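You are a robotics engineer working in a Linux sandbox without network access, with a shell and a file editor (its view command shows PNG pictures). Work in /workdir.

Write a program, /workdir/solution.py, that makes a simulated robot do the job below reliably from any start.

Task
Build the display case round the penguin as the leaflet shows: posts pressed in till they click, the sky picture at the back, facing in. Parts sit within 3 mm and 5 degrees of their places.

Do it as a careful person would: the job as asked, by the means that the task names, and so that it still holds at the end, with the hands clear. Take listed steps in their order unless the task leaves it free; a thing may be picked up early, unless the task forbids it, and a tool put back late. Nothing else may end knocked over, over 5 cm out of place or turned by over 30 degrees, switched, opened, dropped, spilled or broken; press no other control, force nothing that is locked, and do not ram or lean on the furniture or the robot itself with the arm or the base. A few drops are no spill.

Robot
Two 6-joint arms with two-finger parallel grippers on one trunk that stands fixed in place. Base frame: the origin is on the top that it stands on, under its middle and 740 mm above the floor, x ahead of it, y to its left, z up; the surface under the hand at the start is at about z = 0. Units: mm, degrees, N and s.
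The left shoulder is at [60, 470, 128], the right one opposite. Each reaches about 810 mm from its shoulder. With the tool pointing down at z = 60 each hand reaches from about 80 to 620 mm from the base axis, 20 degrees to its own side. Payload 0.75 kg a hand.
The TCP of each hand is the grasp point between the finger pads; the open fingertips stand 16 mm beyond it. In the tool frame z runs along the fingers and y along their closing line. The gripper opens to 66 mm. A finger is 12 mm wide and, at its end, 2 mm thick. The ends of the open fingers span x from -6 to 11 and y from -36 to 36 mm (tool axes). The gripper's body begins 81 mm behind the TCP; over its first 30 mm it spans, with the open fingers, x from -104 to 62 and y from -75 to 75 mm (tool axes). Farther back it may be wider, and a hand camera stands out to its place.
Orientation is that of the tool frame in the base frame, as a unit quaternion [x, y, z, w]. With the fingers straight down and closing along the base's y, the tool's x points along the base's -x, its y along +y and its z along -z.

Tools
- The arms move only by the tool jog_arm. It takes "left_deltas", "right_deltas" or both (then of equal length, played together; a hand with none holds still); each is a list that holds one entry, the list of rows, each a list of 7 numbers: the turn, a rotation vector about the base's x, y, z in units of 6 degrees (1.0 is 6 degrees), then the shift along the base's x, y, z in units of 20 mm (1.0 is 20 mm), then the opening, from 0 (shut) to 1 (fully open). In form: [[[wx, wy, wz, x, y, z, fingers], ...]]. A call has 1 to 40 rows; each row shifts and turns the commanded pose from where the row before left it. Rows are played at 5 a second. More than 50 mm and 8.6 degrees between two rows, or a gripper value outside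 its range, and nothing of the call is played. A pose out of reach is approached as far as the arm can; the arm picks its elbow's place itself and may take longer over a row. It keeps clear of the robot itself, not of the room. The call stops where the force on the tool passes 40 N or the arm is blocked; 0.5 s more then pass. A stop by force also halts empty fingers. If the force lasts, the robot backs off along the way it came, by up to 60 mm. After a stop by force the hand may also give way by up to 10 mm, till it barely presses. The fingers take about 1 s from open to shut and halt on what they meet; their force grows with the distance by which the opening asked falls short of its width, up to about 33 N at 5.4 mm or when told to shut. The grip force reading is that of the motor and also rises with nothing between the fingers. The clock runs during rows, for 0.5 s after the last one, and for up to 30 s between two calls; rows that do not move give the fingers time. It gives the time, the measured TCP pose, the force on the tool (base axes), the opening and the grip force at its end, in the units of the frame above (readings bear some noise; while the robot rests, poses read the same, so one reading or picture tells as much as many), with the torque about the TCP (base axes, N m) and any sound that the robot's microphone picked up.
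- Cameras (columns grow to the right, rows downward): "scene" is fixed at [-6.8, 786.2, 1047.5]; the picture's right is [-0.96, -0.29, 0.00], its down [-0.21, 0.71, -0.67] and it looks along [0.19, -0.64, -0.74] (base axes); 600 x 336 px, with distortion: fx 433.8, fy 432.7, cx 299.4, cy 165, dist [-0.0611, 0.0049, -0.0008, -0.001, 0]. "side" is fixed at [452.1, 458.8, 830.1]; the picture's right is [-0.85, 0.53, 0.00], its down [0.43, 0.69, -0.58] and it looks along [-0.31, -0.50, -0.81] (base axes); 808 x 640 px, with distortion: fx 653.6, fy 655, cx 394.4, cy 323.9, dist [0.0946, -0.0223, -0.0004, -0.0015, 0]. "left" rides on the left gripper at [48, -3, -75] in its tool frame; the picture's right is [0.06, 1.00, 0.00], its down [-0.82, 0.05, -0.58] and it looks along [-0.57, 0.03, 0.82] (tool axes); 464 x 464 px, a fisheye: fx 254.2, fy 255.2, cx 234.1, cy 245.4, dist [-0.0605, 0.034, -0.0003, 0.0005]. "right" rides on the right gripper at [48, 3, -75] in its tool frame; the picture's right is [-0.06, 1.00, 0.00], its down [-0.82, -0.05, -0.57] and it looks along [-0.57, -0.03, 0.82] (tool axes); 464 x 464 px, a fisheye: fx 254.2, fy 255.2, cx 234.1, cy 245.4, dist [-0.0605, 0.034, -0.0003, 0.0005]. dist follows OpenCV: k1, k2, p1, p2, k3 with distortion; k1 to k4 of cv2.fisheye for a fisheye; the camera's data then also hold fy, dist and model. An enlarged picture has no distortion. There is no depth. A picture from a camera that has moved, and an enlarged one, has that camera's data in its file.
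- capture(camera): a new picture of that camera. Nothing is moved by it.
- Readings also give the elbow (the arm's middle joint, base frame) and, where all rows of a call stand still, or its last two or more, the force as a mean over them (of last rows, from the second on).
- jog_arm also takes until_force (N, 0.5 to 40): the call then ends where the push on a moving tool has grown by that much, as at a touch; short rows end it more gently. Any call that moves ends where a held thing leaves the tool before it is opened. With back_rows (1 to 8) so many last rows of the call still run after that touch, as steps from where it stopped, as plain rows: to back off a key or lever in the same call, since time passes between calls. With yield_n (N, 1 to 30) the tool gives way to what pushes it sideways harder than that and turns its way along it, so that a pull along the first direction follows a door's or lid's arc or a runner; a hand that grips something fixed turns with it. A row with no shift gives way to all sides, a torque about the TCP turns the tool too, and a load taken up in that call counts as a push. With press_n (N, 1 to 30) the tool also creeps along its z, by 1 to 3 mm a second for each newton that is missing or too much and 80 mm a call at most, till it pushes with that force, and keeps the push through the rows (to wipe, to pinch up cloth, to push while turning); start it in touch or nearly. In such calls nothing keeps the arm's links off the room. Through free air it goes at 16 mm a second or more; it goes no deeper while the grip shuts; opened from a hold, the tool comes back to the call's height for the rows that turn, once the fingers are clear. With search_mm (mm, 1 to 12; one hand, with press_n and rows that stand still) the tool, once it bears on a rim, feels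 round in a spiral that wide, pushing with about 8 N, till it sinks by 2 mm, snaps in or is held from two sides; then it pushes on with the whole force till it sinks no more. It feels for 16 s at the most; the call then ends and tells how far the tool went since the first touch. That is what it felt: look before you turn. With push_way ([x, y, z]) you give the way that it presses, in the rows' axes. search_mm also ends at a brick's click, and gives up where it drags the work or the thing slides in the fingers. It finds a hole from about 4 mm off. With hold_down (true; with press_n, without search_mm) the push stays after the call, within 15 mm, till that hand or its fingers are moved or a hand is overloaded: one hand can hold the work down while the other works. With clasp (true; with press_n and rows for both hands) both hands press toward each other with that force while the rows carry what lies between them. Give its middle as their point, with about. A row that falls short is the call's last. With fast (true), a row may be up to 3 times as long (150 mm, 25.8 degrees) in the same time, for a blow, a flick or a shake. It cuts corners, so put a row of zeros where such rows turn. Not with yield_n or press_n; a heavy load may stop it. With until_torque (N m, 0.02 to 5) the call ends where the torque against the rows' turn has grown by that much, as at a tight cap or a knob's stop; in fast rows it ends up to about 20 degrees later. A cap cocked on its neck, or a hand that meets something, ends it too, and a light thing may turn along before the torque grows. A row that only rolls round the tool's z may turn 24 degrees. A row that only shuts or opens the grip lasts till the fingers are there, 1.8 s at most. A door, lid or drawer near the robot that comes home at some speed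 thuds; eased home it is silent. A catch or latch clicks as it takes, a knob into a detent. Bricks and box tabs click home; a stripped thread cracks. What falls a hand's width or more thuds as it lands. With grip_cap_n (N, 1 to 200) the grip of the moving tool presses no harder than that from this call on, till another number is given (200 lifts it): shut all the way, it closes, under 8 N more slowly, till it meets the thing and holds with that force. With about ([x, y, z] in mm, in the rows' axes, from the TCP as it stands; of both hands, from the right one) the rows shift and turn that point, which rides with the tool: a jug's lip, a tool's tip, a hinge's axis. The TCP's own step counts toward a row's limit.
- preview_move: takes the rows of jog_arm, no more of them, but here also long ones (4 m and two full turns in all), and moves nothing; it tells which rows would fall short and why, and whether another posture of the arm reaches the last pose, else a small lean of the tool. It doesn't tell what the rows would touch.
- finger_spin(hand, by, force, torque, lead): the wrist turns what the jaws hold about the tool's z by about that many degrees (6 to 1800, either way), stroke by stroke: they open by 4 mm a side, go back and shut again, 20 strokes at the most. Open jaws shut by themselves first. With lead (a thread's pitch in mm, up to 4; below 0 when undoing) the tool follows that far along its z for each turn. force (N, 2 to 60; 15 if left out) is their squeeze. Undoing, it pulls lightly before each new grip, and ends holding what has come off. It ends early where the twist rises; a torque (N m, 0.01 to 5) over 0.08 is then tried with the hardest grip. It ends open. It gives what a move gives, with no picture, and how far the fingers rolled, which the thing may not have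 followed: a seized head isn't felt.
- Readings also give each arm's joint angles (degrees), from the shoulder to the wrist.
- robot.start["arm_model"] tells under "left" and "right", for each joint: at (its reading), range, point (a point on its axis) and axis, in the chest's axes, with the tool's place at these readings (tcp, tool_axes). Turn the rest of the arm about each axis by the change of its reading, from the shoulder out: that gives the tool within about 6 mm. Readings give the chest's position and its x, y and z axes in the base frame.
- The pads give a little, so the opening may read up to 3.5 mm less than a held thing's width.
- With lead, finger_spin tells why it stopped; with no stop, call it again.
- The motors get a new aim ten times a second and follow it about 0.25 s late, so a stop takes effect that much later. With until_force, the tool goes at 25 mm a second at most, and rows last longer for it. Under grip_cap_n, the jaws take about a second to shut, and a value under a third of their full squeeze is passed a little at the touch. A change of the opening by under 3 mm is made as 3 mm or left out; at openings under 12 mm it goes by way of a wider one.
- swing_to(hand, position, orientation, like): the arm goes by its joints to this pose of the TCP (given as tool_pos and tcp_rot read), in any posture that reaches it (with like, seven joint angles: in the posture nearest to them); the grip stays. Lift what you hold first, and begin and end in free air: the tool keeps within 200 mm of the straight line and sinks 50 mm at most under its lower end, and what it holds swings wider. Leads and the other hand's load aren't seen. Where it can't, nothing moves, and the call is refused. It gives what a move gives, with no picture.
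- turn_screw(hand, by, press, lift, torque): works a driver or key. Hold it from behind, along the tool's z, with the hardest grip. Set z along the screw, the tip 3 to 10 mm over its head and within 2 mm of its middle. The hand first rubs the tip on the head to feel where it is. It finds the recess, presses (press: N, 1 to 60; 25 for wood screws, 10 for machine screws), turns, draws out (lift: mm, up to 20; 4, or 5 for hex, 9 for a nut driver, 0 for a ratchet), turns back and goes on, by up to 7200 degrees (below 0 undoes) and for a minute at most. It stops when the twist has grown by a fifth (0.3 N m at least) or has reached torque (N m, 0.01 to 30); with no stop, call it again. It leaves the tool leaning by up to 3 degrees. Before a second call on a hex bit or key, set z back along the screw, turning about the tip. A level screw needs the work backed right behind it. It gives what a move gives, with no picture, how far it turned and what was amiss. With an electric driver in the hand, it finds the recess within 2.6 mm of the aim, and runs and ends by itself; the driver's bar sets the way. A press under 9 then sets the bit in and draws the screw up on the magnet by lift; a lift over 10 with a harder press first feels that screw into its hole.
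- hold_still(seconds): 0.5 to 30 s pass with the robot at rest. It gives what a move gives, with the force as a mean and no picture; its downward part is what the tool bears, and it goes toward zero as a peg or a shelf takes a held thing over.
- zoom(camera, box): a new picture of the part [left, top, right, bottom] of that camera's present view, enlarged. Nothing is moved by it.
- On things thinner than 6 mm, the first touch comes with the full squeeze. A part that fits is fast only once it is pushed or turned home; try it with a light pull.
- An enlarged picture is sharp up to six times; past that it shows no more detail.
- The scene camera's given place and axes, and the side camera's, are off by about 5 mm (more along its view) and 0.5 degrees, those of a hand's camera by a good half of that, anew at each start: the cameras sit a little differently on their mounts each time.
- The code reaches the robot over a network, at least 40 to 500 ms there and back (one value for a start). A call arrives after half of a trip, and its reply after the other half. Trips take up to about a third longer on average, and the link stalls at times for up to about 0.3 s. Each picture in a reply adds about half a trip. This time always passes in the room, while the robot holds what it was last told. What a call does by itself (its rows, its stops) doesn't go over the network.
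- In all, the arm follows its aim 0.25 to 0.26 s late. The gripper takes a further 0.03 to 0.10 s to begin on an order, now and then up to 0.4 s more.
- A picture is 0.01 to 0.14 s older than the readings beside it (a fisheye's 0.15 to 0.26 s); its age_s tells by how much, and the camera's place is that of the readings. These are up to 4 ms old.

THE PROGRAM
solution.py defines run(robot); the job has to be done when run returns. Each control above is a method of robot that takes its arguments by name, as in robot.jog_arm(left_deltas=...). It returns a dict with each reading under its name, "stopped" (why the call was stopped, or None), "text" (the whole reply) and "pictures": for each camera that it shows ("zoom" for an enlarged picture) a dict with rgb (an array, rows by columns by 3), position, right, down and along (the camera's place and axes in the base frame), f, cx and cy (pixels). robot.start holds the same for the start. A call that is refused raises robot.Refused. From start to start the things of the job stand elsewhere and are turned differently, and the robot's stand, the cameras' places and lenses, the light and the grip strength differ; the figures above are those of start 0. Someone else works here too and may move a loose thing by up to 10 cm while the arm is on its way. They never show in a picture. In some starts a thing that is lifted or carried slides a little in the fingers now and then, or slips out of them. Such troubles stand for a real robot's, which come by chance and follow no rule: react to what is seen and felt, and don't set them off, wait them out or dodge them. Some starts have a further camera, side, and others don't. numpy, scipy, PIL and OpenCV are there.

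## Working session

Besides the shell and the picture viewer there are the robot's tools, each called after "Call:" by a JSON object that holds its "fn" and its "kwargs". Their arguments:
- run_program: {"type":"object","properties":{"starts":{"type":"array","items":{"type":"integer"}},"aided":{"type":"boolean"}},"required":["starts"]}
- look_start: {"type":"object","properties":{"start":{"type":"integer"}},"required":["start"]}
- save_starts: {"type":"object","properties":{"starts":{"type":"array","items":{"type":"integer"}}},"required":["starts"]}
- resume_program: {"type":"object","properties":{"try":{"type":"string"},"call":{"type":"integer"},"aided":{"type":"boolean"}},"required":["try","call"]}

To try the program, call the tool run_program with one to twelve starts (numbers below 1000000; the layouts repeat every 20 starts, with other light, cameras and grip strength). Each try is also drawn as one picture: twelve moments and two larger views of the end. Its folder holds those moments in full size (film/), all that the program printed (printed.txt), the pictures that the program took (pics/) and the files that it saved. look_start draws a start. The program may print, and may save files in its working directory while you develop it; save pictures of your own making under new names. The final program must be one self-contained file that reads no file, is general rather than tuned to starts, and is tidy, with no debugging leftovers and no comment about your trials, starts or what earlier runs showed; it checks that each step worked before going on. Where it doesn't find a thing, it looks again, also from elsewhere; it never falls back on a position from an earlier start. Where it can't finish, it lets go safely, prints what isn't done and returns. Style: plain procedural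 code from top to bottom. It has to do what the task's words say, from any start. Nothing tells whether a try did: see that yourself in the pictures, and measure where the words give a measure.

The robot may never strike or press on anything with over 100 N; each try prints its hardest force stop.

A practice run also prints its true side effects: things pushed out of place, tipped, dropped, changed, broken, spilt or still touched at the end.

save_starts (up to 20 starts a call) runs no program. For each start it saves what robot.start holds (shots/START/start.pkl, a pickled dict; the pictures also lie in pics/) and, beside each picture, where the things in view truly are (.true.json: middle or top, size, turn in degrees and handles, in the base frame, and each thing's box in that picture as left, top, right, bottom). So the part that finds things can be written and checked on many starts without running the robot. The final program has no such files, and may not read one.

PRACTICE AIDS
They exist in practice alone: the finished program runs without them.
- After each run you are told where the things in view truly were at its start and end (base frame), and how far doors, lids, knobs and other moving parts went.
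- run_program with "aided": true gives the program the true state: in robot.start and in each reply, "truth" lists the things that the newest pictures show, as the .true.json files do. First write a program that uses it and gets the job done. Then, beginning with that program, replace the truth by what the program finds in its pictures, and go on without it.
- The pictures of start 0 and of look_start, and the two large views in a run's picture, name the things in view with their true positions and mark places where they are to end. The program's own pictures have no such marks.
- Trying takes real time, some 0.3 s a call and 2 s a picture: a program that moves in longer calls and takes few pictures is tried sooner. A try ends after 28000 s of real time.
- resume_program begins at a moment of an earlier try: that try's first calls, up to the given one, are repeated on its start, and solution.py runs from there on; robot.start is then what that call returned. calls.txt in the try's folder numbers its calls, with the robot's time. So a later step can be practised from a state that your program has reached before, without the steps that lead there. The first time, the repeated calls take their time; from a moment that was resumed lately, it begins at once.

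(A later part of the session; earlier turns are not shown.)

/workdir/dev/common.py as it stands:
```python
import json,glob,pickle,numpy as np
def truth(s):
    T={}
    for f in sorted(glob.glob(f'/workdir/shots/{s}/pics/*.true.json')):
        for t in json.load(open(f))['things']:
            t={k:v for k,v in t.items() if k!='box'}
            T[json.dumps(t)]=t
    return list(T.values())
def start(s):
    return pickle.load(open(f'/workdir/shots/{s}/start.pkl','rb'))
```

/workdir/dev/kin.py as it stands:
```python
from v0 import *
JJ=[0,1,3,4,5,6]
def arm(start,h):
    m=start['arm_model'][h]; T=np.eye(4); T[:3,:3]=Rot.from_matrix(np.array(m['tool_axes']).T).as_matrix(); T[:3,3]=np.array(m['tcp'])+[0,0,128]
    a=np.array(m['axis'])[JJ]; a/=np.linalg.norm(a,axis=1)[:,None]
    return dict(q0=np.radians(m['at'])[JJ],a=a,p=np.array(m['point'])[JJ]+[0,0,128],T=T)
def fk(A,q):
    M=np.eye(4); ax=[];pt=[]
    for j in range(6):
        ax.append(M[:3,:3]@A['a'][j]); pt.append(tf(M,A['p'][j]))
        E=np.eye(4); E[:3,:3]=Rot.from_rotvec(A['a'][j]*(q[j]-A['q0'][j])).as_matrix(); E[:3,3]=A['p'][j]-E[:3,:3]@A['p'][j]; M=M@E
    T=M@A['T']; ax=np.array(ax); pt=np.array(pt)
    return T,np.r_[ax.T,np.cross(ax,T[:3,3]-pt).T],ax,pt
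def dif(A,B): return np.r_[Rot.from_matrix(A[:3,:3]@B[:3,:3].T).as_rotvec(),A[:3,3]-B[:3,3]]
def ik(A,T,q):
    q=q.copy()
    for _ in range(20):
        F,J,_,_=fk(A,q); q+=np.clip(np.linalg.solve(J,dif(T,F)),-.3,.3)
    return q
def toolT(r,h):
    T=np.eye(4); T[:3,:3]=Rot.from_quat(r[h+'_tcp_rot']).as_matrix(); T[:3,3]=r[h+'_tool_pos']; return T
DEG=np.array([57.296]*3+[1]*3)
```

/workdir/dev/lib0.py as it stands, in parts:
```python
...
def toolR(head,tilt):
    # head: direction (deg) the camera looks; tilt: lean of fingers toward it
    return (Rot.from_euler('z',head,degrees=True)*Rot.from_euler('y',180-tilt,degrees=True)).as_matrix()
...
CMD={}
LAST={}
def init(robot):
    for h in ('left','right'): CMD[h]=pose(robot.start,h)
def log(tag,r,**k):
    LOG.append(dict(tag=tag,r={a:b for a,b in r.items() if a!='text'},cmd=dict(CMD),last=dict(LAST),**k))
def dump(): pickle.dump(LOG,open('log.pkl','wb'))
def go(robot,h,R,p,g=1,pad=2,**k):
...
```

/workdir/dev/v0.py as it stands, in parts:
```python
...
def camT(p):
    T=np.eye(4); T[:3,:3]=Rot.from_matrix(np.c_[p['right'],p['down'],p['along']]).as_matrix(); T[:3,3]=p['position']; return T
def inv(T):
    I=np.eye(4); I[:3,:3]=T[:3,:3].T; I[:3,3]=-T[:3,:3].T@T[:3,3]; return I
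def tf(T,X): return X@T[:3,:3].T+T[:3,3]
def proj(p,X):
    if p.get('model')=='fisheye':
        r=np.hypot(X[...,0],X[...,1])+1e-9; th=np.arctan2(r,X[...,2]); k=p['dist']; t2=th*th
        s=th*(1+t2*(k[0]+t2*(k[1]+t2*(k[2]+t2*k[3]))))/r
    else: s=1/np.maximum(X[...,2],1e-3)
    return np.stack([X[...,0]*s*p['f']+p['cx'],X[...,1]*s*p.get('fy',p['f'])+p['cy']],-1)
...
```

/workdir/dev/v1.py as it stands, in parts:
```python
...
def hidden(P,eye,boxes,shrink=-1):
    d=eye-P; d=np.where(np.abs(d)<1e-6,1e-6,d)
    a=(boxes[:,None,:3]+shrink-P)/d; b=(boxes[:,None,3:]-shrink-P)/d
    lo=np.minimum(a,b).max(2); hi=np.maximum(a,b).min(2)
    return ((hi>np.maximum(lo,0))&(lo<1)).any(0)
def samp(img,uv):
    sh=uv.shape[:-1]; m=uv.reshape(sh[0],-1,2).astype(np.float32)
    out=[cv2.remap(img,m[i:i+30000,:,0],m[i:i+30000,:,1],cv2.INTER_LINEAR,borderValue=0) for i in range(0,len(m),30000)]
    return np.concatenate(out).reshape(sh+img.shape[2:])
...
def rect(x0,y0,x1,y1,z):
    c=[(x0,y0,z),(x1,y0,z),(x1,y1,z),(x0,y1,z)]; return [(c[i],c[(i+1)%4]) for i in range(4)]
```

Call:
{"fn": "run_program", "kwargs": {"starts": [15], "aided": true}}

```text
start 15: the program ran to its end; ended at 164 s after 130 calls; force stops 0; side effects: none; picture: runs/007_start15/film.png
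truly, at the start (base frame, mm): sky pane middle [370.0, -215.0, 68.0], turned -90.0 degrees; clear pane middle [310.0, -215.0, 68.0], turned -90.0 degrees; clear pane middle [250.0, -215.0, 68.0], turned -90.0 degrees; clear pane middle [190.0, -215.0, 68.0], turned -90.0 degrees; case lid middle [247.0, 255.0, 22.0], turned -10.0 degrees; grooved corner post middle [355.0, 290.0, 75.0], turned -90.0 degrees; grooved corner post middle [355.0, 235.0, 75.0], turned -90.0 degrees; grooved corner post middle [355.0, 180.0, 75.0], turned -90.0 degrees; grooved corner post middle [355.0, 125.0, 75.0], turned -90.0 degrees; penguin plinth middle [275.0, 0.0, 54.0], turned -90.0 degrees; blue work board middle [295.0, 0.0, 16.0], turned -90.0 degrees; display case leaflet middle [590.0, 2.0, 133.0], turned -89.0 degrees; clay doughnut middle [240.0, 580.0, 9.0], turned 90.0 degrees
truly, at the end (base frame, mm): sky pane middle [370.0, -215.0, 68.0], turned -90.0 degrees; clear pane middle [310.0, -215.0, 68.0], turned -90.0 degrees; clear pane middle [250.0, -215.0, 68.0], turned -90.0 degrees; clear pane middle [190.0, -215.0, 68.0], turned -90.0 degrees; case lid middle [247.0, 255.0, 22.0], turned -10.0 degrees; grooved corner post middle [355.0, 290.0, 75.0], turned -90.0 degrees; grooved corner post middle [355.0, 235.0, 75.0], turned -90.0 degrees; grooved corner post middle [355.0, 180.0, 75.0], turned -90.0 degrees; grooved corner post middle [355.0, 125.0, 75.0], turned -90.0 degrees; penguin plinth middle [275.0, 0.0, 54.0], turned -90.0 degrees; blue work board middle [295.0, 0.0, 16.0], turned -90.0 degrees; clay doughnut middle [240.0, 580.0, 9.0], turned 90.0 degrees
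creep 10.0 [0.3 1.  1.7] [0.55, -0.56, 1.8]
creep 11.1 [0.4 1.2 1.4] [0.3, -0.32, 1.7]
creep 12.2 [0.3 1.2 1.1] [0.22, -0.33, 1.51]
creep 13.2 [0.2 1.1 0.7] [0.35, 0.13, 1.35]
creep 14.3 [0.1 1.1 0.5] [-0.26, 1.49, 1.27]
creep 17.9 [ 0.   1.1 -0.2] [-0.32, 1.21, 0.74]
creep 21.4 [-0.1  1.1 -0.7] [-0.41, 1.17, 0.74]
creep 25.0 [ 0.3  1.2 -0.9] [-0.42, 1.11, 0.5]
```

```bash
cd /workdir/dev; cat > v2.py <<'E'
from kin import *
from scipy.ndimage import gaussian_filter1d
from v1 import hidden,samp,draw,rect
def frame(p=(0,0,0),w=(0,0,0)):
    T=np.eye(4); T[:3,:3]=Rot.from_rotvec(w).as_matrix(); T[:3,3]=p; return T
def nudge(x,pivot):
    return frame(pivot+x[3:],x[:3])@frame(-np.asarray(pivot))
def pieces(A,B,out,step):
    A,B=np.array(A,float),np.array(B,float); n=max(1,int(round(np.linalg.norm(B-A)/step)))
    t=(np.arange(n)[:,None]+.5)/n
    return np.stack([A+t*(B-A),np.tile((B-A)/n*.4,(n,1)),np.tile(out,(n,1))],1)
def outline(box,eye,step=8,rnd=0.):
    lo,hi=np.array(box[:3],float),np.array(box[3:],float); out=[np.zeros((0,3,3))]
    for k in range(3):
        i,j=(k+1)%3,(k+2)%3
        for si in (-1,1):
            for sj in (-1,1):
                A=lo.copy(); A[i]=hi[i] if si>0 else lo[i]; A[j]=hi[j] if sj>0 else lo[j]
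                d=eye-A
                if (d[i]*si>0)==(d[j]*sj>0): continue
                n=np.zeros(3); n[i]=si*abs(d[j]); n[j]=sj*abs(d[i]); n/=np.linalg.norm(n)
                A[i]-=si*rnd; A[j]-=sj*rnd; A+=n*rnd; B=A.copy(); B[k]=hi[k]
                out.append(pieces(A,B,n,step))
    return np.concatenate(out)
def observe(view,T,E,kind,reach):
    C=inv(view['T'])@T; X=tf(C,E[:,0]); uv=proj(view,X)
    ok=(X[:,2]>.3*np.linalg.norm(X,axis=1))&(uv>3).all(1)&(uv<460).all(1)
    E,X,uv=E[ok],X[ok],uv[ok]
    if not len(E): return np.zeros((0,3)),np.zeros((0,3)),np.zeros(0),np.zeros(0),np.zeros(0),np.zeros((0,2))
    G=np.stack([(proj(view,X+C[:3,k]*.01)-uv)*100 for k in range(3)],2)
    t=np.einsum('nij,nj->ni',G,E[:,1]); n=np.c_[-t[:,1],t[:,0]]; n/=np.linalg.norm(n,axis=1)[:,None]+1e-9
    g=np.einsum('ni,nij->nj',n,G); s=(g*E[:,2]).sum(1); n*=np.sign(s)[:,None]; g*=np.sign(s)[:,None]; s=np.abs(s)
    h=np.maximum(s*reach/12,.25) if kind!='line' else s*reach/12
    k=np.arange(-16,17.)
    Q=uv[:,None,None]+n[:,None,None]*(h[:,None]*k)[:,:,None,None]+t[:,None,None]*np.linspace(-1,1,7)[None,None,:,None]
    pr=samp(view['img'],Q).mean(2); mean=pr.mean((1,2))+10
    blue=(pr[...,2]-pr[...,0])/(pr[...,2]+pr[...,0]+10)
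    if kind=='line':
        r=-gaussian_filter1d(pr[...,:2].mean(2),2.2,axis=1,order=2,mode='nearest')/mean[:,None]*12
        r*=((blue[:,6:-6].min(1)>.03)&(s>.55))[:,None]; need=.008
    else:
        d=gaussian_filter1d(pr,2,axis=1,order=1,mode='nearest')/mean[:,None,None]*5
        if kind=='blue': r=d[...,2]-d[...,0]; need=.06
        elif kind=='dark': r=d.mean(2); need=.06
        elif kind=='light': r=-d.mean(2); need=.04
        else: r=np.linalg.norm(d,axis=2); need=.03
    lit=cv2.erode(pr.max(2),np.ones((1,9)))>view['black']
    peak=(r[:,1:-1]>r[:,:-2])&(r[:,1:-1]>=r[:,2:])&(r[:,1:-1]>need)&lit[:,1:-1]
    sc=np.where(peak,r[:,1:-1]*np.exp(-.5*(k[1:-1]/9)**2),0); j=sc.argmax(1)+1; i=np.arange(len(j))
    a,b,c=r[i,j-1],r[i,j],r[i,j+1]; off=(k[j]+.5*(a-c)/(a-2*b+c-1e-12))*h
    off[sc.max(1)<=0]=np.nan
    return tf(T,E[:,0]),g@T[:3,:3].T,off,s,lit[:,16]&(blue[:,6:-6].min(1)>.03)&(s>.55) if kind=='line' else lit[:,16],np.c_[uv,n]
def fit(T,views,model,pivot,sd,reaches,T0=None,show=None):
    T0=T if T0 is None else T0; W=np.diag(1/np.repeat(sd,3)**2 if len(sd)==2 else 1/np.array(sd)**2)
    for reach in reaches:
        obs=[(kind,observe(v,T,E,kind,min(reach,4.5) if kind=='line' else reach),vi) for vi,v in enumerate(views) for kind,E in model(tf(inv(T),v['T'][:3,3]),reach)]
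        obs=[o for o in obs if len(o[1][0])]
        X,g,off,s,vis=[np.concatenate([o[1][k] for o in obs]) for k in range(5)]
        line=np.concatenate([np.full(len(o[1][0]),o[0]=='line') for o in obs])
        ok=~np.isnan(off); J=np.c_[np.cross(X-pivot,g),g][ok]; r=off[ok]
        base=np.hypot(np.where(line,.2,.45),np.where(line,.12,.15)*s)[ok]
        D=T@inv(T0); x0=np.r_[Rot.from_matrix(D[:3,:3]).as_rotvec(),tf(D,pivot)-pivot]; x=np.zeros(6)
        for f in (1,.6,.35,.2,.12,.12):
            sg=np.hypot(base,f*reach*s[ok]*.5); w=1/(1+((r-J@x)/sg/2)**2)**2/sg**2
            H=J.T@(J*w[:,None])+W; x=np.linalg.solve(H,J.T@(w*r)-W@x0)
        T=nudge(x,pivot)@T
    e=np.full(len(off),np.inf); e[ok]=(r-J@x)/base; inl=np.abs(e)<2.5
    if show is not None: show.extend(obs)
    return T,dict(nl=int((inl&line).sum()),fl=round(float((inl&line).sum()/max(1,(vis&line).sum())),2),ne=int((inl&~line).sum()),fe=round(float((inl&~line).sum()/max(1,(vis&~line).sum())),2),sd=np.sqrt(np.diag(np.linalg.inv(H)))*DEG)
def mkview(p,T=None):
    v=dict(p); v['img']=p['rgb'].astype(np.float32); v['T']=camT(p) if T is None else T; v['black']=40; return v
gx,gy=np.meshgrid(np.arange(-120,161,10.),np.arange(-330,331,10.),indexing='ij')
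G=np.stack([gx,gy,gx*0+9],-1)
GRID=np.concatenate([np.stack(np.broadcast_arrays(P.reshape(-1,3),np.array(D,float),np.array(N,float)),1) for P,D,N in [(G[:-1]+[5,0,0],[3,0,0],[0,1,0]),(G[:,:-1]+[0,5,0],[0,3,0],[1,0,0])]])
PL=[-66,-66,9,66,66,27]; RK=[62,100,9,98,315,23]
SOLID=np.array([PL,RK]+[[x+a,-258,9,x+b,-172,31] for x in (-85,-25,35,95) for a,b in [(-12,12)]],float)
OCC=np.r_[SOLID,[[-28,-32,27,26,32,99],[93,-264,9,97,-166,122],[-85,-250,9,95,-238,13],[-85,-192,9,95,-180,13]],[[72,y-8,9,88,y+8,140] for y in (125,180,235,290)]]
def board(eye,reach):
    E=np.concatenate([pieces(A,B,n,8) for (A,B),n in zip(rect(-130,-340,170,340,9),[(0,1,0),(-1,0,0),(0,-1,0),(1,0,0)])]+[outline(b,eye) for b in SOLID[:2]])
    out=[('blue',E[~hidden(E[:,0]+E[:,2]*1.5,eye,OCC,0)])]
    if reach<5: out.append(('line',GRID[~hidden(GRID[:,0],eye,OCC,-2)]))
    return out
def paint(v,obs,vi=0,scale=2):
    im=cv2.resize(v['rgb'][:,:,::-1],None,fx=scale,fy=scale,interpolation=cv2.INTER_CUBIC).copy()
    for kind,o,k in obs:
        if k!=vi: continue
        for q,off in zip(o[5],o[2]):
            a=(q[:2]+.5)*scale-.5
            if np.isnan(off): cv2.circle(im,tuple(int(x) for x in a*8),8,(0,0,255),-1,cv2.LINE_AA,3)
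            else:
                cv2.line(im,tuple(int(x) for x in a*8),tuple(int(x) for x in (a+q[2:]*off*scale)*8),(0,255,255),1,cv2.LINE_AA,3); cv2.circle(im,tuple(int(x) for x in a*8),8,(0,255,0),-1,cv2.LINE_AA,3)
    return im
E
cat > t6.py <<'E'
from v2 import *
from common import start
import time,sys
for run,st in (('006_start4',4),('007_start15',15)):
    S=start(st); L=pickle.load(open(f'/workdir/runs/{run}/log.pkl','rb')); out={}
    for i,e in enumerate(L):
        h=e['hand']
        if h not in e['r']['pictures']: continue
        vs=[mkview(e['r']['pictures'][h])]; j=i+1
        while j<len(L) and 'zoom' in L[j]['r']['pictures']: vs.append(mkview(L[j]['r']['pictures']['zoom'])); j+=1
        t=time.time(); B=frame([275,0,0]); pv=vs[0]['T'][:3,3]
        B,info=fit(B,vs[:1],board,pv,(.06,6),(30,20,10,5,3,2))
        B2,info2=fit(B,vs,board,pv,(.06,6),(3,2))
        for k,v in enumerate(vs): out[i+k]=inv(B2)@v['T']
        A=arm(S,h); q=np.radians(e['last'][h+'_joint angles'])[JJ]; M=inv(toolT(S,h))@camT(S['pictures'][h])
        Tr=vs[0]['T']@inv(M); Tt=frame([275,0,0])@inv(B)@Tr; C=np.eye(4); C[:3,:3],C[:3,3]=e['cmd'][h]
        q1=ik(A,Tr,q); q2=ik(A,Tt,q); qc=ik(A,C,q)
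        print(f"{e['tag']:6}",'read-cmd',np.degrees(q1-qc),(Tr-C)[:3,3].round(1),'true-read',np.degrees(q2-q1),(Tt-Tr)[:3,3].round(1),info['nl'],info['fl'],info['fe'])
    pickle.dump(out,open(f'poses{run[:3]}.pkl','wb'))
E
python3 t6.py | tail -n +18
```

```text
from0  read-cmd [-0.77  0.71  0.28  2.13  0.56 -2.27] [ 1.7  1.8 -7.9] true-read [ 0.62 -0.27  0.6  -0.59 -1.58 -0.32] [-2.3 -2.1  0.5] 556 0.82 0.93
dith0  read-cmd [-0.59  0.65  0.63  1.97  0.61 -1.95] [ -0.2   3.  -10. ] true-read [ 0.58 -0.22  0.48 -0.55 -1.42 -0.34] [-2.1 -2.2  0.6] 538 0.81 0.9
from1  read-cmd [-0.79 -0.12  0.73  2.29  0.49 -2.31] [ 0.9  3.8 -2.9] true-read [ 0.59 -0.23  0.56 -0.59 -1.52 -0.32] [-2.1 -2.   0.4] 568 0.83 0.94
dith1  read-cmd [-0.51  0.06  0.55  2.    0.28 -2.02] [-0.3  2.1 -3.2] true-read [ 0.63 -0.29  0.63 -0.64 -1.58 -0.25] [-2.4 -1.9  0.5] 572 0.83 0.94
from2  read-cmd [-0.58  0.08  0.19  1.95  0.73 -1.97] [ 0.   1.9 -1.7] true-read [ 0.57 -0.3   0.62 -0.53 -1.5  -0.39] [-2.2 -1.8  0.7] 571 0.82 0.94
dith2  read-cmd [-0.59  0.1   0.72  2.26  0.33 -2.18] [-0.4  2.8 -4.6] true-read [ 0.6  -0.28  0.62 -0.55 -1.55 -0.34] [-2.2 -1.9  0.5] 545 0.81 0.94
from3  read-cmd [-0.85  0.02  1.04  2.36  0.21 -2.29] [ 1.4  4.4 -6. ] true-read [ 0.62 -0.24  0.55 -0.57 -1.54 -0.3 ] [-2.3 -2.2  0.5] 561 0.82 0.93
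dith3  read-cmd [-0.68  0.1   0.74  1.98  0.48 -1.83] [ 0.5  3.7 -5.3] true-read [ 0.63 -0.28  0.6  -0.6  -1.55 -0.28] [-2.4 -2.   0.6] 567 0.83 0.93
from4  read-cmd [-0.73  1.27  0.12  2.07  0.86 -2.  ] [  1.3   1.6 -12.6] true-read [ 0.59 -0.26  0.58 -0.52 -1.53 -0.38] [-2.2 -2.1  0.5] 550 0.83 0.9
dith4  read-cmd [-0.65  0.91  0.6   2.23  0.45 -2.1 ] [  0.3   2.3 -11.7] true-read [ 0.64 -0.27  0.58 -0.69 -1.53 -0.17] [-2.4 -2.   0.5] 556 0.84 0.9
from5  read-cmd [-0.65  0.87  0.88  2.62  0.24 -2.52] [ -0.4   2.6 -12.7] true-read [ 0.57 -0.26  0.55 -0.52 -1.47 -0.38] [-2.1 -1.9  0.6] 529 0.81 0.9
dith5  read-cmd [-0.62  0.7   0.53  2.09  0.45 -1.99] [ 0.3  2.2 -9.4] true-read [ 0.59 -0.27  0.58 -0.55 -1.5  -0.33] [-2.2 -2.   0.6] 552 0.82 0.91
j01    read-cmd [-0.63  0.68  0.52  2.59  0.52 -2.36] [-0.7  1.8 -8.8] true-read [ 0.59 -0.3   0.67 -0.49 -1.61 -0.4 ] [-2.2 -1.8  0.4] 542 0.81 0.92
j0-1   read-cmd [-0.53  0.63  0.55  1.8   0.45 -1.65] [-0.   2.4 -9.1] true-read [ 0.61 -0.28  0.62 -0.56 -1.54 -0.34] [-2.4 -2.   0.5] 567 0.84 0.93
j11    read-cmd [-0.65  1.22  0.52  2.17  0.59 -1.97] [  0.2   2.2 -14.4] true-read [ 0.6  -0.28  0.62 -0.53 -1.56 -0.34] [-2.3 -2.   0.5] 530 0.81 0.9
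j1-1   read-cmd [-0.7  -0.12  0.49  2.15  0.69 -1.97] [ 0.3  3.2 -1.7] true-read [ 0.62 -0.28  0.59 -0.58 -1.53 -0.28] [-2.4 -2.   0.7] 571 0.82 0.94
j21    read-cmd [-0.7  -0.09  0.82  2.5   0.7  -2.47] [-0.9  4.1 -4. ] true-read [ 0.6  -0.23  0.49 -0.58 -1.46 -0.28] [-2.2 -2.2  0.7] 544 0.8 0.94
j2-1   read-cmd [-0.68 -0.03  0.16  1.85  0.57 -1.78] [ 1.5  1.9 -0.3] true-read [ 0.58 -0.3   0.64 -0.5  -1.54 -0.39] [-2.2 -1.8  0.6] 570 0.82 0.94
j31    read-cmd [-0.7   0.01  0.43  2.18  0.4  -1.91] [ 1.   2.2 -1.9] true-read [ 0.64 -0.31  0.64 -0.62 -1.57 -0.24] [-2.5 -1.9  0.6] 563 0.8 0.94
j3-1   read-cmd [-0.66  0.06  0.41  1.86  0.42 -2.11] [ 1.1  2.4 -2.7] true-read [ 0.61 -0.33  0.69 -0.61 -1.59 -0.28] [-2.3 -1.7  0.5] 574 0.82 0.94
j41    read-cmd [-0.71  0.14  0.49  2.25  0.83 -2.08] [-0.   3.3 -4.2] true-read [ 0.63 -0.25  0.59 -0.6  -1.58 -0.3 ] [-2.3 -2.1  0.4] 558 0.82 0.94
j4-1   read-cmd [-0.72  0.15  0.56  2.16  0.01 -1.99] [ 1.9  1.9 -3.5] true-read [ 0.59 -0.25  0.58 -0.57 -1.52 -0.32] [-2.1 -2.   0.5] 570 0.83 0.94
j51    read-cmd [-0.7   0.12  0.64  1.97  0.31 -1.37] [ 1.2  3.  -4.5] true-read [ 0.62 -0.23  0.55 -0.6  -1.55 -0.3 ] [-2.3 -2.3  0.6] 558 0.82 0.94
j5-1   read-cmd [-0.7   0.18  0.57  2.04  0.27 -2.14] [ 1.3  2.5 -4.5] true-read [ 0.59 -0.27  0.58 -0.53 -1.48 -0.35] [-2.3 -2.   0.6] 566 0.83 0.94
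e      read-cmd [-0.78 -0.43  0.12  1.9   1.3  -2.1 ] [-0.3  2.4  3. ] true-read [-0.18 -1.79  2.36  0.73 -1.36 -2.06] [-1.5  8.4  0.5] 439 0.84 0.7
e2     read-cmd [-0.19 -0.6   1.24  0.24 -0.84 -0.16] [-0.4  3.  -1.9] true-read [ 0.54 -0.12  0.28 -0.45 -0.8  -0.35] [-2.2 -2.5 -0.1] 722 0.87 0.7
e3     read-cmd [ 0.1  -0.65  1.51 -0.42 -0.84  0.05] [-0.4  3.  -2.1] true-read [ 0.44  0.    0.16 -0.35 -0.59 -0.59] [-2.1 -2.4 -0.5] 989 0.88 0.69
e4     read-cmd [ 0.13  0.7  -0.14 -0.33 -0.1   0.16] [ 0.9 -1.4 -4.5] true-read [ 0.42 -0.15  0.33 -0.32 -0.66 -0.6 ] [-1.4 -2.1 -0.2] 786 0.78 0.58
e5     read-cmd [ 0.15 -0.38  0.19  0.18  0.   -0.29] [-1.5  0.1  0.6] true-read [ 0.96 -0.22  0.21 -0.7   0.02  0.17] [-2.3 -2.4  0.8] 314 0.83 0.59
k      read-cmd [-0.6   0.49 -1.39  1.24  2.28 -0.26] [-2.2 -1.5  4.4] true-read [ 0.38  1.12  0.1  -0.77 -1.63 -6.86] [ 5.2  5.8 -7.4] 771 0.68 0.85
m      read-cmd [-0.52  0.5  -1.14  0.44  2.6  -0.01] [-2.3 -0.3  3.3] true-read [-0.82  0.93  0.12  0.24 -0.44 -9.08] [ 5.1 -1.5 -4.9] 413 0.65 0.75
m2     read-cmd [-0.99 -0.74 -0.78  1.33  0.81 -1.8 ] [-0.  -0.6  6.5] true-read [-1.19  1.34  0.2  -0.45 -2.31 -8.32] [ 8.4  4.4 -4.1] 422 0.64 0.69
```

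```bash
cd /workdir; cat dev/lib0.py dev/v0.py > solution.py; grep -v '^from v0' dev/kin.py >> solution.py; cat >> solution.py <<'E'
def run(robot):
    init(robot); t0=time.time(); S=robot.start
    P=np.array([t['centre'] for t in robot.start['truth'] if t['name']=='penguin plinth'][0]); P[2]=0
    A={h:arm(S,h) for h in ('left','right')}
    def upd(r): LAST.update({a:b for a,b in r.items() if a!='pictures'})
    def qread(h): return ik(A[h],toolT(LAST,h),np.radians(LAST[h+'_joint angles'])[JJ])
    cur={}
    def play(h,offs):
        # offs: joint offsets (deg) from the base command
        C=np.eye(4); C[:3,:3],C[:3,3]=CMD[h]; q=ik(A[h],C,np.radians(LAST[h+'_joint angles'])[JJ])
        Ts=[fk(A[h],q+np.radians(o))[0] for o in [cur.get(h,np.zeros(6))]+list(offs)]
        rows=[[*map(float,dif(b,a)*DEG/[6,6,6,20,20,20]),1] for a,b in zip(Ts,Ts[1:])]
        upd(robot.jog_arm(**{h+'_deltas':[rows]})); cur[h]=offs[-1]
        return np.degrees(qread(h)-q), toolT(LAST,h)[:3,3]-C[:3,3]
    go(robot,'right',toolR(45,0),[230,-330,300])
    go(robot,'left',toolR(-45,0),P+[0,150,260])
    sg=np.array([1,-1,1,1,1,1.]); Z=np.zeros(6)
    for h,R,p in [('left',toolR(-90,40),[80,235,200]),('left',toolR(-90,40),[52,-52,190]),('left',toolR(-45,0),[-20,280,280]),('right',toolR(90,35),[52,0,237])]:
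        go(robot,h,R,P+p)
        a=sg*[1,1.8,2,3,3,3]
        ep=play(h,[a/2,a,a,a])[0]-a; em=play(h,[0*a,-a,-a,-a])[0]+a
        ep2=play(h,[0*a,a,a,a])[0]-a
        d=(em-ep)/2*sg; b=(em+ep)/2
        print(h,p,'delta',d,'bias',b,'rep',ep2-ep)
        if p[2] in (280,200): play(h,[Z]); continue
        for k in (1,1.5,2.2):
          for rep in (1,2):
            res=[]
            for s in (1,-1):
                play(h,[a*s/2,a*s,a*s,a*s,a*s/2,Z])
                env=np.r_[np.ones(6),np.linspace(1,.4,6)]*(-1)**np.arange(12)
                res.append(play(h,[sg*d*k*x for x in np.repeat(env,rep)]+[Z,Z]))
            print('  k',k,'rep',rep,'spread',(res[0][0]-res[1][0])*sg,res[0][1]-res[1][1],'mean',(res[0][0]+res[1][0])/2-b)
        res=[]
        for s in (1,-1):
            play(h,[a*s/2,a*s,a*s,a*s,a*s/2,Z]); res.append(play(h,[-s*sg*d]*4+[Z,Z]))
        print('  kick spread',(res[0][0]-res[1][0])*sg,res[0][1]-res[1][1],'mean',(res[0][0]+res[1][0])/2-b)
    print(time.time()-t0,LAST['clock'])
E
```

```text
(no output)
```

Call:
{"fn": "run_program", "kwargs": {"starts": [15,4,7], "aided": true}}

```text
start 15: the program ran to its end; ended at 207 s after 76 calls; force stops 0; side effects: none; picture: runs/008_start15/film.png
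truly, at the start (base frame, mm): sky pane middle [370.0, -215.0, 68.0], turned -90.0 degrees; clear pane middle [310.0, -215.0, 68.0], turned -90.0 degrees; clear pane middle [250.0, -215.0, 68.0], turned -90.0 degrees; clear pane middle [190.0, -215.0, 68.0], turned -90.0 degrees; case lid middle [247.0, 255.0, 22.0], turned -10.0 degrees; grooved corner post middle [355.0, 290.0, 75.0], turned -90.0 degrees; grooved corner post middle [355.0, 235.0, 75.0], turned -90.0 degrees; grooved corner post middle [355.0, 180.0, 75.0], turned -90.0 degrees; grooved corner post middle [355.0, 125.0, 75.0], turned -90.0 degrees; penguin plinth middle [275.0, 0.0, 54.0], turned -90.0 degrees; blue work board middle [295.0, 0.0, 16.0], turned -90.0 degrees; display case leaflet middle [590.0, 2.0, 133.0], turned -89.0 degrees; clay doughnut middle [240.0, 580.0, 9.0], turned 90.0 degrees
truly, at the end (base frame, mm): sky pane middle [370.0, -215.0, 68.0], turned -90.0 degrees; clear pane middle [310.0, -215.0, 68.0], turned -90.0 degrees; clear pane middle [250.0, -215.0, 68.0], turned -90.0 degrees; clear pane middle [190.0, -215.0, 68.0], turned -90.0 degrees; case lid middle [247.0, 255.0, 22.0], turned -10.0 degrees; grooved corner post middle [355.0, 290.0, 75.0], turned -90.0 degrees; grooved corner post middle [355.0, 235.0, 75.0], turned -90.0 degrees; grooved corner post middle [355.0, 180.0, 75.0], turned -90.0 degrees; grooved corner post middle [355.0, 125.0, 75.0], turned -90.0 degrees; penguin plinth middle [275.0, 0.0, 54.0], turned -90.0 degrees; blue work board middle [295.0, 0.0, 16.0], turned -90.0 degrees; display case leaflet middle [590.0, 2.0, 133.0], turned -89.0 degrees; clay doughnut middle [240.0, 580.0, 9.0], turned 90.0 degrees
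left [80, 235, 200] delta [-0.04  0.28  0.22  0.29  0.51 -0.22] bias [-0.35  0.7  -0.61  0.23  1.52  0.02] rep [ 0.07  0.07  0.17  0.26 -0.2  -0.28]
left [52, -52, 190] delta [-0.05  0.77  0.48  0.46  0.29 -0.29] bias [-0.45  0.97 -0.34  0.98  1.17 -0.73] rep [-0.03 -0.07  0.32  0.05 -0.26 -0.44]
  k 1 rep 1 spread [ 0.07  0.61 -0.09  0.23  0.12  0.07] [-1.5 -0.2  6.9] mean [ 0.05 -0.05  0.22  0.02 -0.16  0.14]
  k 1 rep 2 spread [-0.12  0.26  0.11 -0.22  0.15  0.29] [0.8 1.7 1.4] mean [ 0.05  0.17 -0.36 -0.2   0.3   0.25]
  k 1.5 rep 1 spread [-0.02  0.44  0.44  0.43 -0.53 -0.6 ] [-0.4  0.   2.7] mean [ 0.01 -0.   -0.23 -0.09  0.06  0.12]
  k 1.5 rep 2 spread [-0.07 -0.1   0.09 -0.03 -0.24 -0.16] [ 1.2  0.1 -1.3] mean [ 0.11  0.11 -0.17 -0.05  0.08  0.21]
  k 2.2 rep 1 spread [ 0.09  0.14 -0.02 -0.14 -0.19 -0.13] [-0.1 -0.5  1.6] mean [ 0.05 -0.09  0.11  0.01 -0.05  0.03]
  k 2.2 rep 2 spread [-0.07  0.55  0.61 -0.21 -0.24 -0.06] [0.2 2.3 1.4] mean [-0.01 -0.06 -0.   -0.05  0.09  0.09]
  kick spread [ 0.14  0.08 -0.12 -0.27 -0.51  0.33] [ 0.7 -1.5  2. ] mean [ 0.05 -0.24  0.26  0.02 -0.07  0.06]
left [-20, 280, 280] delta [0.19 0.2  0.29 0.13 0.35 0.07] bias [-0.47  0.42 -1.06  0.55  1.05 -0.51] rep [ 0.42  0.2  -0.15 -0.02 -0.18  0.4 ]
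right [52, 0, 237] delta [-0.01  0.72  0.16  0.31  0.35 -0.05] bias [-0.6   1.11 -1.11  1.24  2.03 -0.75] rep [-0.13 -0.26  0.12 -0.29  0.05  0.23]
  k 1 rep 1 spread [ 0.03  0.72 -0.03  0.22  0.26 -0.24] [-2.1 -1.   6.8] mean [ 0.02 -0.15  0.52  0.04 -0.65  0.05]
  k 1 rep 2 spread [ 0.07  0.04  0.09 -0.15 -0.18  0.05] [ 0.   0.2 -0.2] mean [ 0.06 -0.15  0.27 -0.08 -0.25  0.21]
  k 1.5 rep 1 spread [-0.02  0.54 -0.12  0.2   0.49  0.01] [-1.9 -1.3  5.4] mean [-0.06 -0.04  0.02 -0.08 -0.15 -0.02]
  k 1.5 rep 2 spread [ 0.03 -0.07  0.02  0.   -0.2  -0.04] [ 0.3  0.6 -0.5] mean [ 0.04  0.06  0.17 -0.14 -0.34  0.25]
  k 2.2 rep 1 spread [-0.11  0.22  0.18  0.03 -0.13 -0.14] [ 0.6 -0.9  1.1] mean [ 0.1  -0.08  0.35 -0.13 -0.46  0.19]
  k 2.2 rep 2 spread [ 0.03 -0.08 -0.32 -0.14  0.39 -0.06] [-0.2 -0.1  0.7] mean [ 0.01  0.07  0.12 -0.07 -0.44  0.23]
  kick spread [ 0.17 -0.   -0.01 -0.32 -0.02  0.16] [-0.6  0.3 -0.3] mean [-0.01  0.07  0.12 -0.06 -0.29 -0.09]
118.32408380508423 206.5

start 4: the program ran to its end; ended at 213 s after 76 calls; force stops 0; side effects: none; picture: runs/008_start4/film.png
truly, at the start (base frame, mm): sky pane middle [370.0, -215.0, 68.0], turned -90.0 degrees; clear pane middle [310.0, -215.0, 68.0], turned -90.0 degrees; clear pane middle [250.0, -215.0, 68.0], turned -90.0 degrees; clear pane middle [190.0, -215.0, 68.0], turned -90.0 degrees; case lid middle [247.0, 302.0, 22.0], turned 169.0 degrees; grooved corner post middle [355.0, 290.0, 75.0], turned -90.0 degrees; grooved corner post middle [355.0, 235.0, 75.0], turned -90.0 degrees; grooved corner post middle [355.0, 180.0, 75.0], turned -90.0 degrees; grooved corner post middle [355.0, 125.0, 75.0], turned -90.0 degrees; penguin plinth middle [275.0, 0.0, 54.0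], turned -90.0 degrees; blue work board middle [295.0, 0.0, 16.0], turned -90.0 degrees; display case leaflet middle [582.0, 33.0, 133.0], turned -90.0 degrees; clay doughnut middle [240.0, 580.0, 9.0], turned 90.0 degrees
truly, at the end (base frame, mm): sky pane middle [370.0, -215.0, 68.0], turned -90.0 degrees; clear pane middle [310.0, -215.0, 68.0], turned -90.0 degrees; clear pane middle [250.0, -215.0, 68.0], turned -90.0 degrees; clear pane middle [190.0, -215.0, 68.0], turned -90.0 degrees; case lid middle [247.0, 302.0, 22.0], turned 169.0 degrees; grooved corner post middle [355.0, 290.0, 75.0], turned -90.0 degrees; grooved corner post middle [355.0, 235.0, 75.0], turned -90.0 degrees; grooved corner post middle [355.0, 180.0, 75.0], turned -90.0 degrees; grooved corner post middle [355.0, 125.0, 75.0], turned -90.0 degrees; penguin plinth middle [275.0, 0.0, 54.0], turned -90.0 degrees; blue work board middle [295.0, 0.0, 16.0], turned -90.0 degrees; display case leaflet middle [582.0, 33.0, 133.0], turned -90.0 degrees; clay doughnut middle [240.0, 580.0, 9.0], turned 90.0 degrees
left [80, 235, 200] delta [ 0.08  0.45  0.45  0.36  0.4  -0.1 ] bias [-0.61  0.63 -0.46  0.57  1.52 -0.22] rep [ 0.09  0.13 -0.12  0.07  0.32 -0.07]
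left [52, -52, 190] delta [-0.03  0.74  0.3   0.29  0.46 -0.29] bias [-0.41  1.04 -0.21  0.99  0.79 -0.57] rep [ 0.07 -0.2   0.19 -0.26 -0.09 -0.02]
  k 1 rep 1 spread [ 0.07  0.71  0.15  0.31  0.44 -0.25] [-3.   1.   5.9] mean [ 0.08 -0.26  0.3  -0.05 -0.24 -0.22]
  k 1 rep 2 spread [ 0.13 -0.13 -0.2  -0.1   0.11  0.21] [-0.8 -0.9 -0.2] mean [-0.04  0.03  0.11  0.09 -0.2  -0.28]
  k 1.5 rep 1 spread [ 0.21  0.63  0.06 -0.09  0.23  0.17] [-2.8  0.2  5.5] mean [ 0.03 -0.18  0.31  0.16 -0.35 -0.4 ]
  k 1.5 rep 2 spread [ 0.08 -0.11 -0.08  0.34 -0.37 -0.34] [-0.2 -1.9  0.5] mean [ 0.12 -0.    0.23 -0.11 -0.2  -0.15]
  k 2.2 rep 1 spread [ 0.09  0.06 -0.11 -0.15 -0.18  0.4 ] [ 0.1 -0.8  1.5] mean [ 0.12 -0.18  0.2  -0.21  0.04  0.05]
  k 2.2 rep 2 spread [-0.02  0.08 -0.06  0.14  0.39 -0.12] [-1.   0.5  0.8] mean [ 0.09 -0.14  0.34 -0.1  -0.28  0.06]
  kick spread [ 0.29  0.12  0.09 -0.47 -0.69  0.48] [-0.2 -1.6  1. ] mean [ 0.04 -0.04  0.21 -0.11 -0.24 -0.12]
left [-20, 280, 280] delta [0.22 0.24 0.34 0.1  0.23 0.07] bias [-0.22  0.4  -0.66  0.43  0.35 -0.34] rep [ 0.16 -0.02  0.12 -0.05  0.04  0.26]
right [52, 0, 237] delta [-0.04  0.54 -0.    0.23  0.48 -0.1 ] bias [-0.69  0.85 -0.51  1.28  1.45 -0.71] rep [ 0.13  0.39 -0.64 -0.2   0.43  0.25]
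  k 1 rep 1 spread [ 0.05  1.06  0.54  0.36 -0.04 -0.44] [-3.3 -1.8  6.8] mean [ 0.19  0.22 -0.46 -0.18  0.3   0.4 ]
  k 1 rep 2 spread [ 0.13  0.47  0.2  -0.2   0.12  0.09] [-1.8 -1.1  2.6] mean [ 0.16  0.32 -0.6  -0.03  0.25  0.24]
  k 1.5 rep 1 spread [ 0.    0.56  0.06 -0.12 -0.16  0.27] [-0.1 -0.8  4.9] mean [ 0.17  0.17 -0.52 -0.12  0.41  0.4 ]
  k 1.5 rep 2 spread [ 0.07 -0.07 -0.13 -0.01  0.1  -0.15] [-0.5  0.5  0.1] mean [ 0.19  0.18 -0.53 -0.13  0.13  0.32]
  k 2.2 rep 1 spread [-0.01  0.32  0.31  0.11 -0.24 -0.  ] [-0.5 -0.5  1.4] mean [ 0.29  0.19 -0.54 -0.21  0.1   0.35]
  k 2.2 rep 2 spread [ 0.16  0.09 -0.06  0.01 -0.15  0.16] [-1.   1.1  1.5] mean [ 0.13  0.31 -0.62 -0.04  0.33  0.32]
  kick spread [-0.05  0.43  0.31 -0.33 -0.15  0.35] [ 0.5 -1.8  1.7] mean [ 0.14  0.3  -0.66 -0.03  0.44  0.53]
123.72742819786072 213.4

start 7: the program ran to its end; ended at 214 s after 76 calls; force stops 0; side effects: none; picture: runs/008_start7/film.png
truly, at the start (base frame, mm): sky pane middle [420.0, -265.0, 68.0], turned -90.0 degrees; clear pane middle [360.0, -265.0, 68.0], turned -90.0 degrees; clear pane middle [300.0, -265.0, 68.0], turned -90.0 degrees; clear pane middle [240.0, -265.0, 68.0], turned -90.0 degrees; case lid middle [263.0, 218.0, 22.0], turned 65.0 degrees; grooved corner post middle [405.0, 240.0, 75.0], turned -90.0 degrees; grooved corner post middle [405.0, 185.0, 75.0], turned -90.0 degrees; grooved corner post middle [405.0, 130.0, 75.0], turned -90.0 degrees; grooved corner post middle [405.0, 75.0, 75.0], turned -90.0 degrees; penguin plinth middle [325.0, -50.0, 54.0], turned -90.0 degrees; blue work board middle [345.0, -50.0, 16.0], turned -90.0 degrees; display case leaflet middle [628.0, 3.0, 133.0], turned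 -91.0 degrees
truly, at the end (base frame, mm): sky pane middle [420.0, -265.0, 68.0], turned -90.0 degrees; clear pane middle [360.0, -265.0, 68.0], turned -90.0 degrees; clear pane middle [300.0, -265.0, 68.0], turned -90.0 degrees; clear pane middle [240.0, -265.0, 68.0], turned -90.0 degrees; case lid middle [263.0, 218.0, 22.0], turned 65.0 degrees; grooved corner post middle [405.0, 240.0, 75.0], turned -90.0 degrees; grooved corner post middle [405.0, 185.0, 75.0], turned -90.0 degrees; grooved corner post middle [405.0, 130.0, 75.0], turned -90.0 degrees; grooved corner post middle [405.0, 75.0, 75.0], turned -90.0 degrees; penguin plinth middle [325.0, -50.0, 54.0], turned -90.0 degrees; blue work board middle [345.0, -50.0, 16.0], turned -90.0 degrees; display case leaflet middle [628.0, 3.0, 133.0], turned -91.0 degrees; clay doughnut middle [290.0, 530.0, 9.0], turned 90.0 degrees
left [80, 235, 200] delta [0.13 0.64 0.42 0.23 0.12 0.15] bias [-0.5   0.82 -0.84  0.23  2.09  0.06] rep [ 0.2  -0.18  0.31  0.21 -0.41  0.36]
left [52, -52, 190] delta [-0.05  0.55 -0.04  0.31  0.56  0.05] bias [-0.44  1.55 -1.33  0.85  1.66 -0.34] rep [ 0.04  0.46 -0.37  0.13  0.31  0.16]
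  k 1 rep 1 spread [ 0.02  0.7  -0.29  0.08  0.43  0.16] [-1.4  0.7  9.3] mean [ 0.03  0.15 -0.5   0.07  0.38  0.2 ]
  k 1 rep 2 spread [ 0.05  0.52  0.45 -0.31  0.06  0.21] [-0.7  1.5  2.2] mean [-0.01 -0.1  -0.19  0.11  0.25  0.06]
  k 1.5 rep 1 spread [ 0.1   0.77 -0.19 -0.12  0.24  0.39] [-1.4  0.4  9.5] mean [ 0.07  0.12 -0.16  0.19  0.16  0.01]
  k 1.5 rep 2 spread [ 0.04  0.16  0.55  0.21 -0.38 -0.26] [-0.8 -0.3 -1.1] mean [ 0.03  0.15 -0.32  0.31  0.31  0.06]
  k 2.2 rep 1 spread [ 0.09  0.26 -1.12 -0.11  0.69  0.24] [-1.  -0.6  9.4] mean [ 0.02  0.2  -0.46  0.05  0.39  0.09]
  k 2.2 rep 2 spread [-0.01 -0.26 -0.59  0.01  0.11  0.35] [ 0.7 -0.9  1. ] mean [-0.02  0.25 -0.37  0.22  0.25  0.  ]
  kick spread [ 0.07  0.8   0.19 -0.31 -0.33  0.1 ] [0.1 0.3 7.9] mean [ 0.02 -0.16  0.39  0.26 -0.14 -0.13]
left [-20, 280, 280] delta [0.21 0.38 0.29 0.21 0.26 0.16] bias [-0.67  0.36 -0.67  0.98  0.69 -0.72] rep [ 0.36  0.11 -0.11 -0.07  0.01  0.7 ]
right [52, 0, 237] delta [ 0.01  0.62  0.09  0.27  0.42 -0.07] bias [-0.59  0.91 -0.31  0.97  1.33 -0.26] rep [-0.06  0.44 -0.84  0.27  0.68 -0.5 ]
  k 1 rep 1 spread [ 0.03  0.95  0.27  0.14 -0.04 -0.02] [-2.2 -1.2  7.1] mean [ 0.06  0.19 -0.29  0.01  0.18 -0.21]
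  k 1 rep 2 spread [ 0.09  0.39  0.27 -0.02  0.08  0.06] [-1.9 -0.7  1.7] mean [ 0.06  0.19 -0.13  0.09  0.04 -0.26]
  k 1.5 rep 1 spread [-0.01  0.68  0.14 -0.2  -0.22  0.1 ] [-0.1 -1.2  5.2] mean [ 0.07  0.02  0.02 -0.01 -0.18 -0.24]
  k 1.5 rep 2 spread [-0.07  0.14  0.2   0.47  0.33 -0.02] [-1.9 -0.6  0.3] mean [-0.02  0.03  0.18  0.   -0.28 -0.19]
  k 2.2 rep 1 spread [ 0.05  0.36  0.42  0.05 -0.18 -0.1 ] [-1.3 -0.6  0.8] mean [ 0.03 -0.01  0.22  0.16 -0.34 -0.43]
  k 2.2 rep 2 spread [-0.06 -0.31 -0.28  0.14  0.01 -0.09] [ 1.1  0.9 -0.8] mean [ 0.01 -0.03  0.21  0.07 -0.19 -0.26]
  kick spread [ 0.06  0.23  0.14 -0.53 -0.12  0.25] [ 0.3 -1.1  0.5] mean [-0.01  0.02  0.23  0.02 -0.31 -0.28]
124.9151782989502 213.7
```

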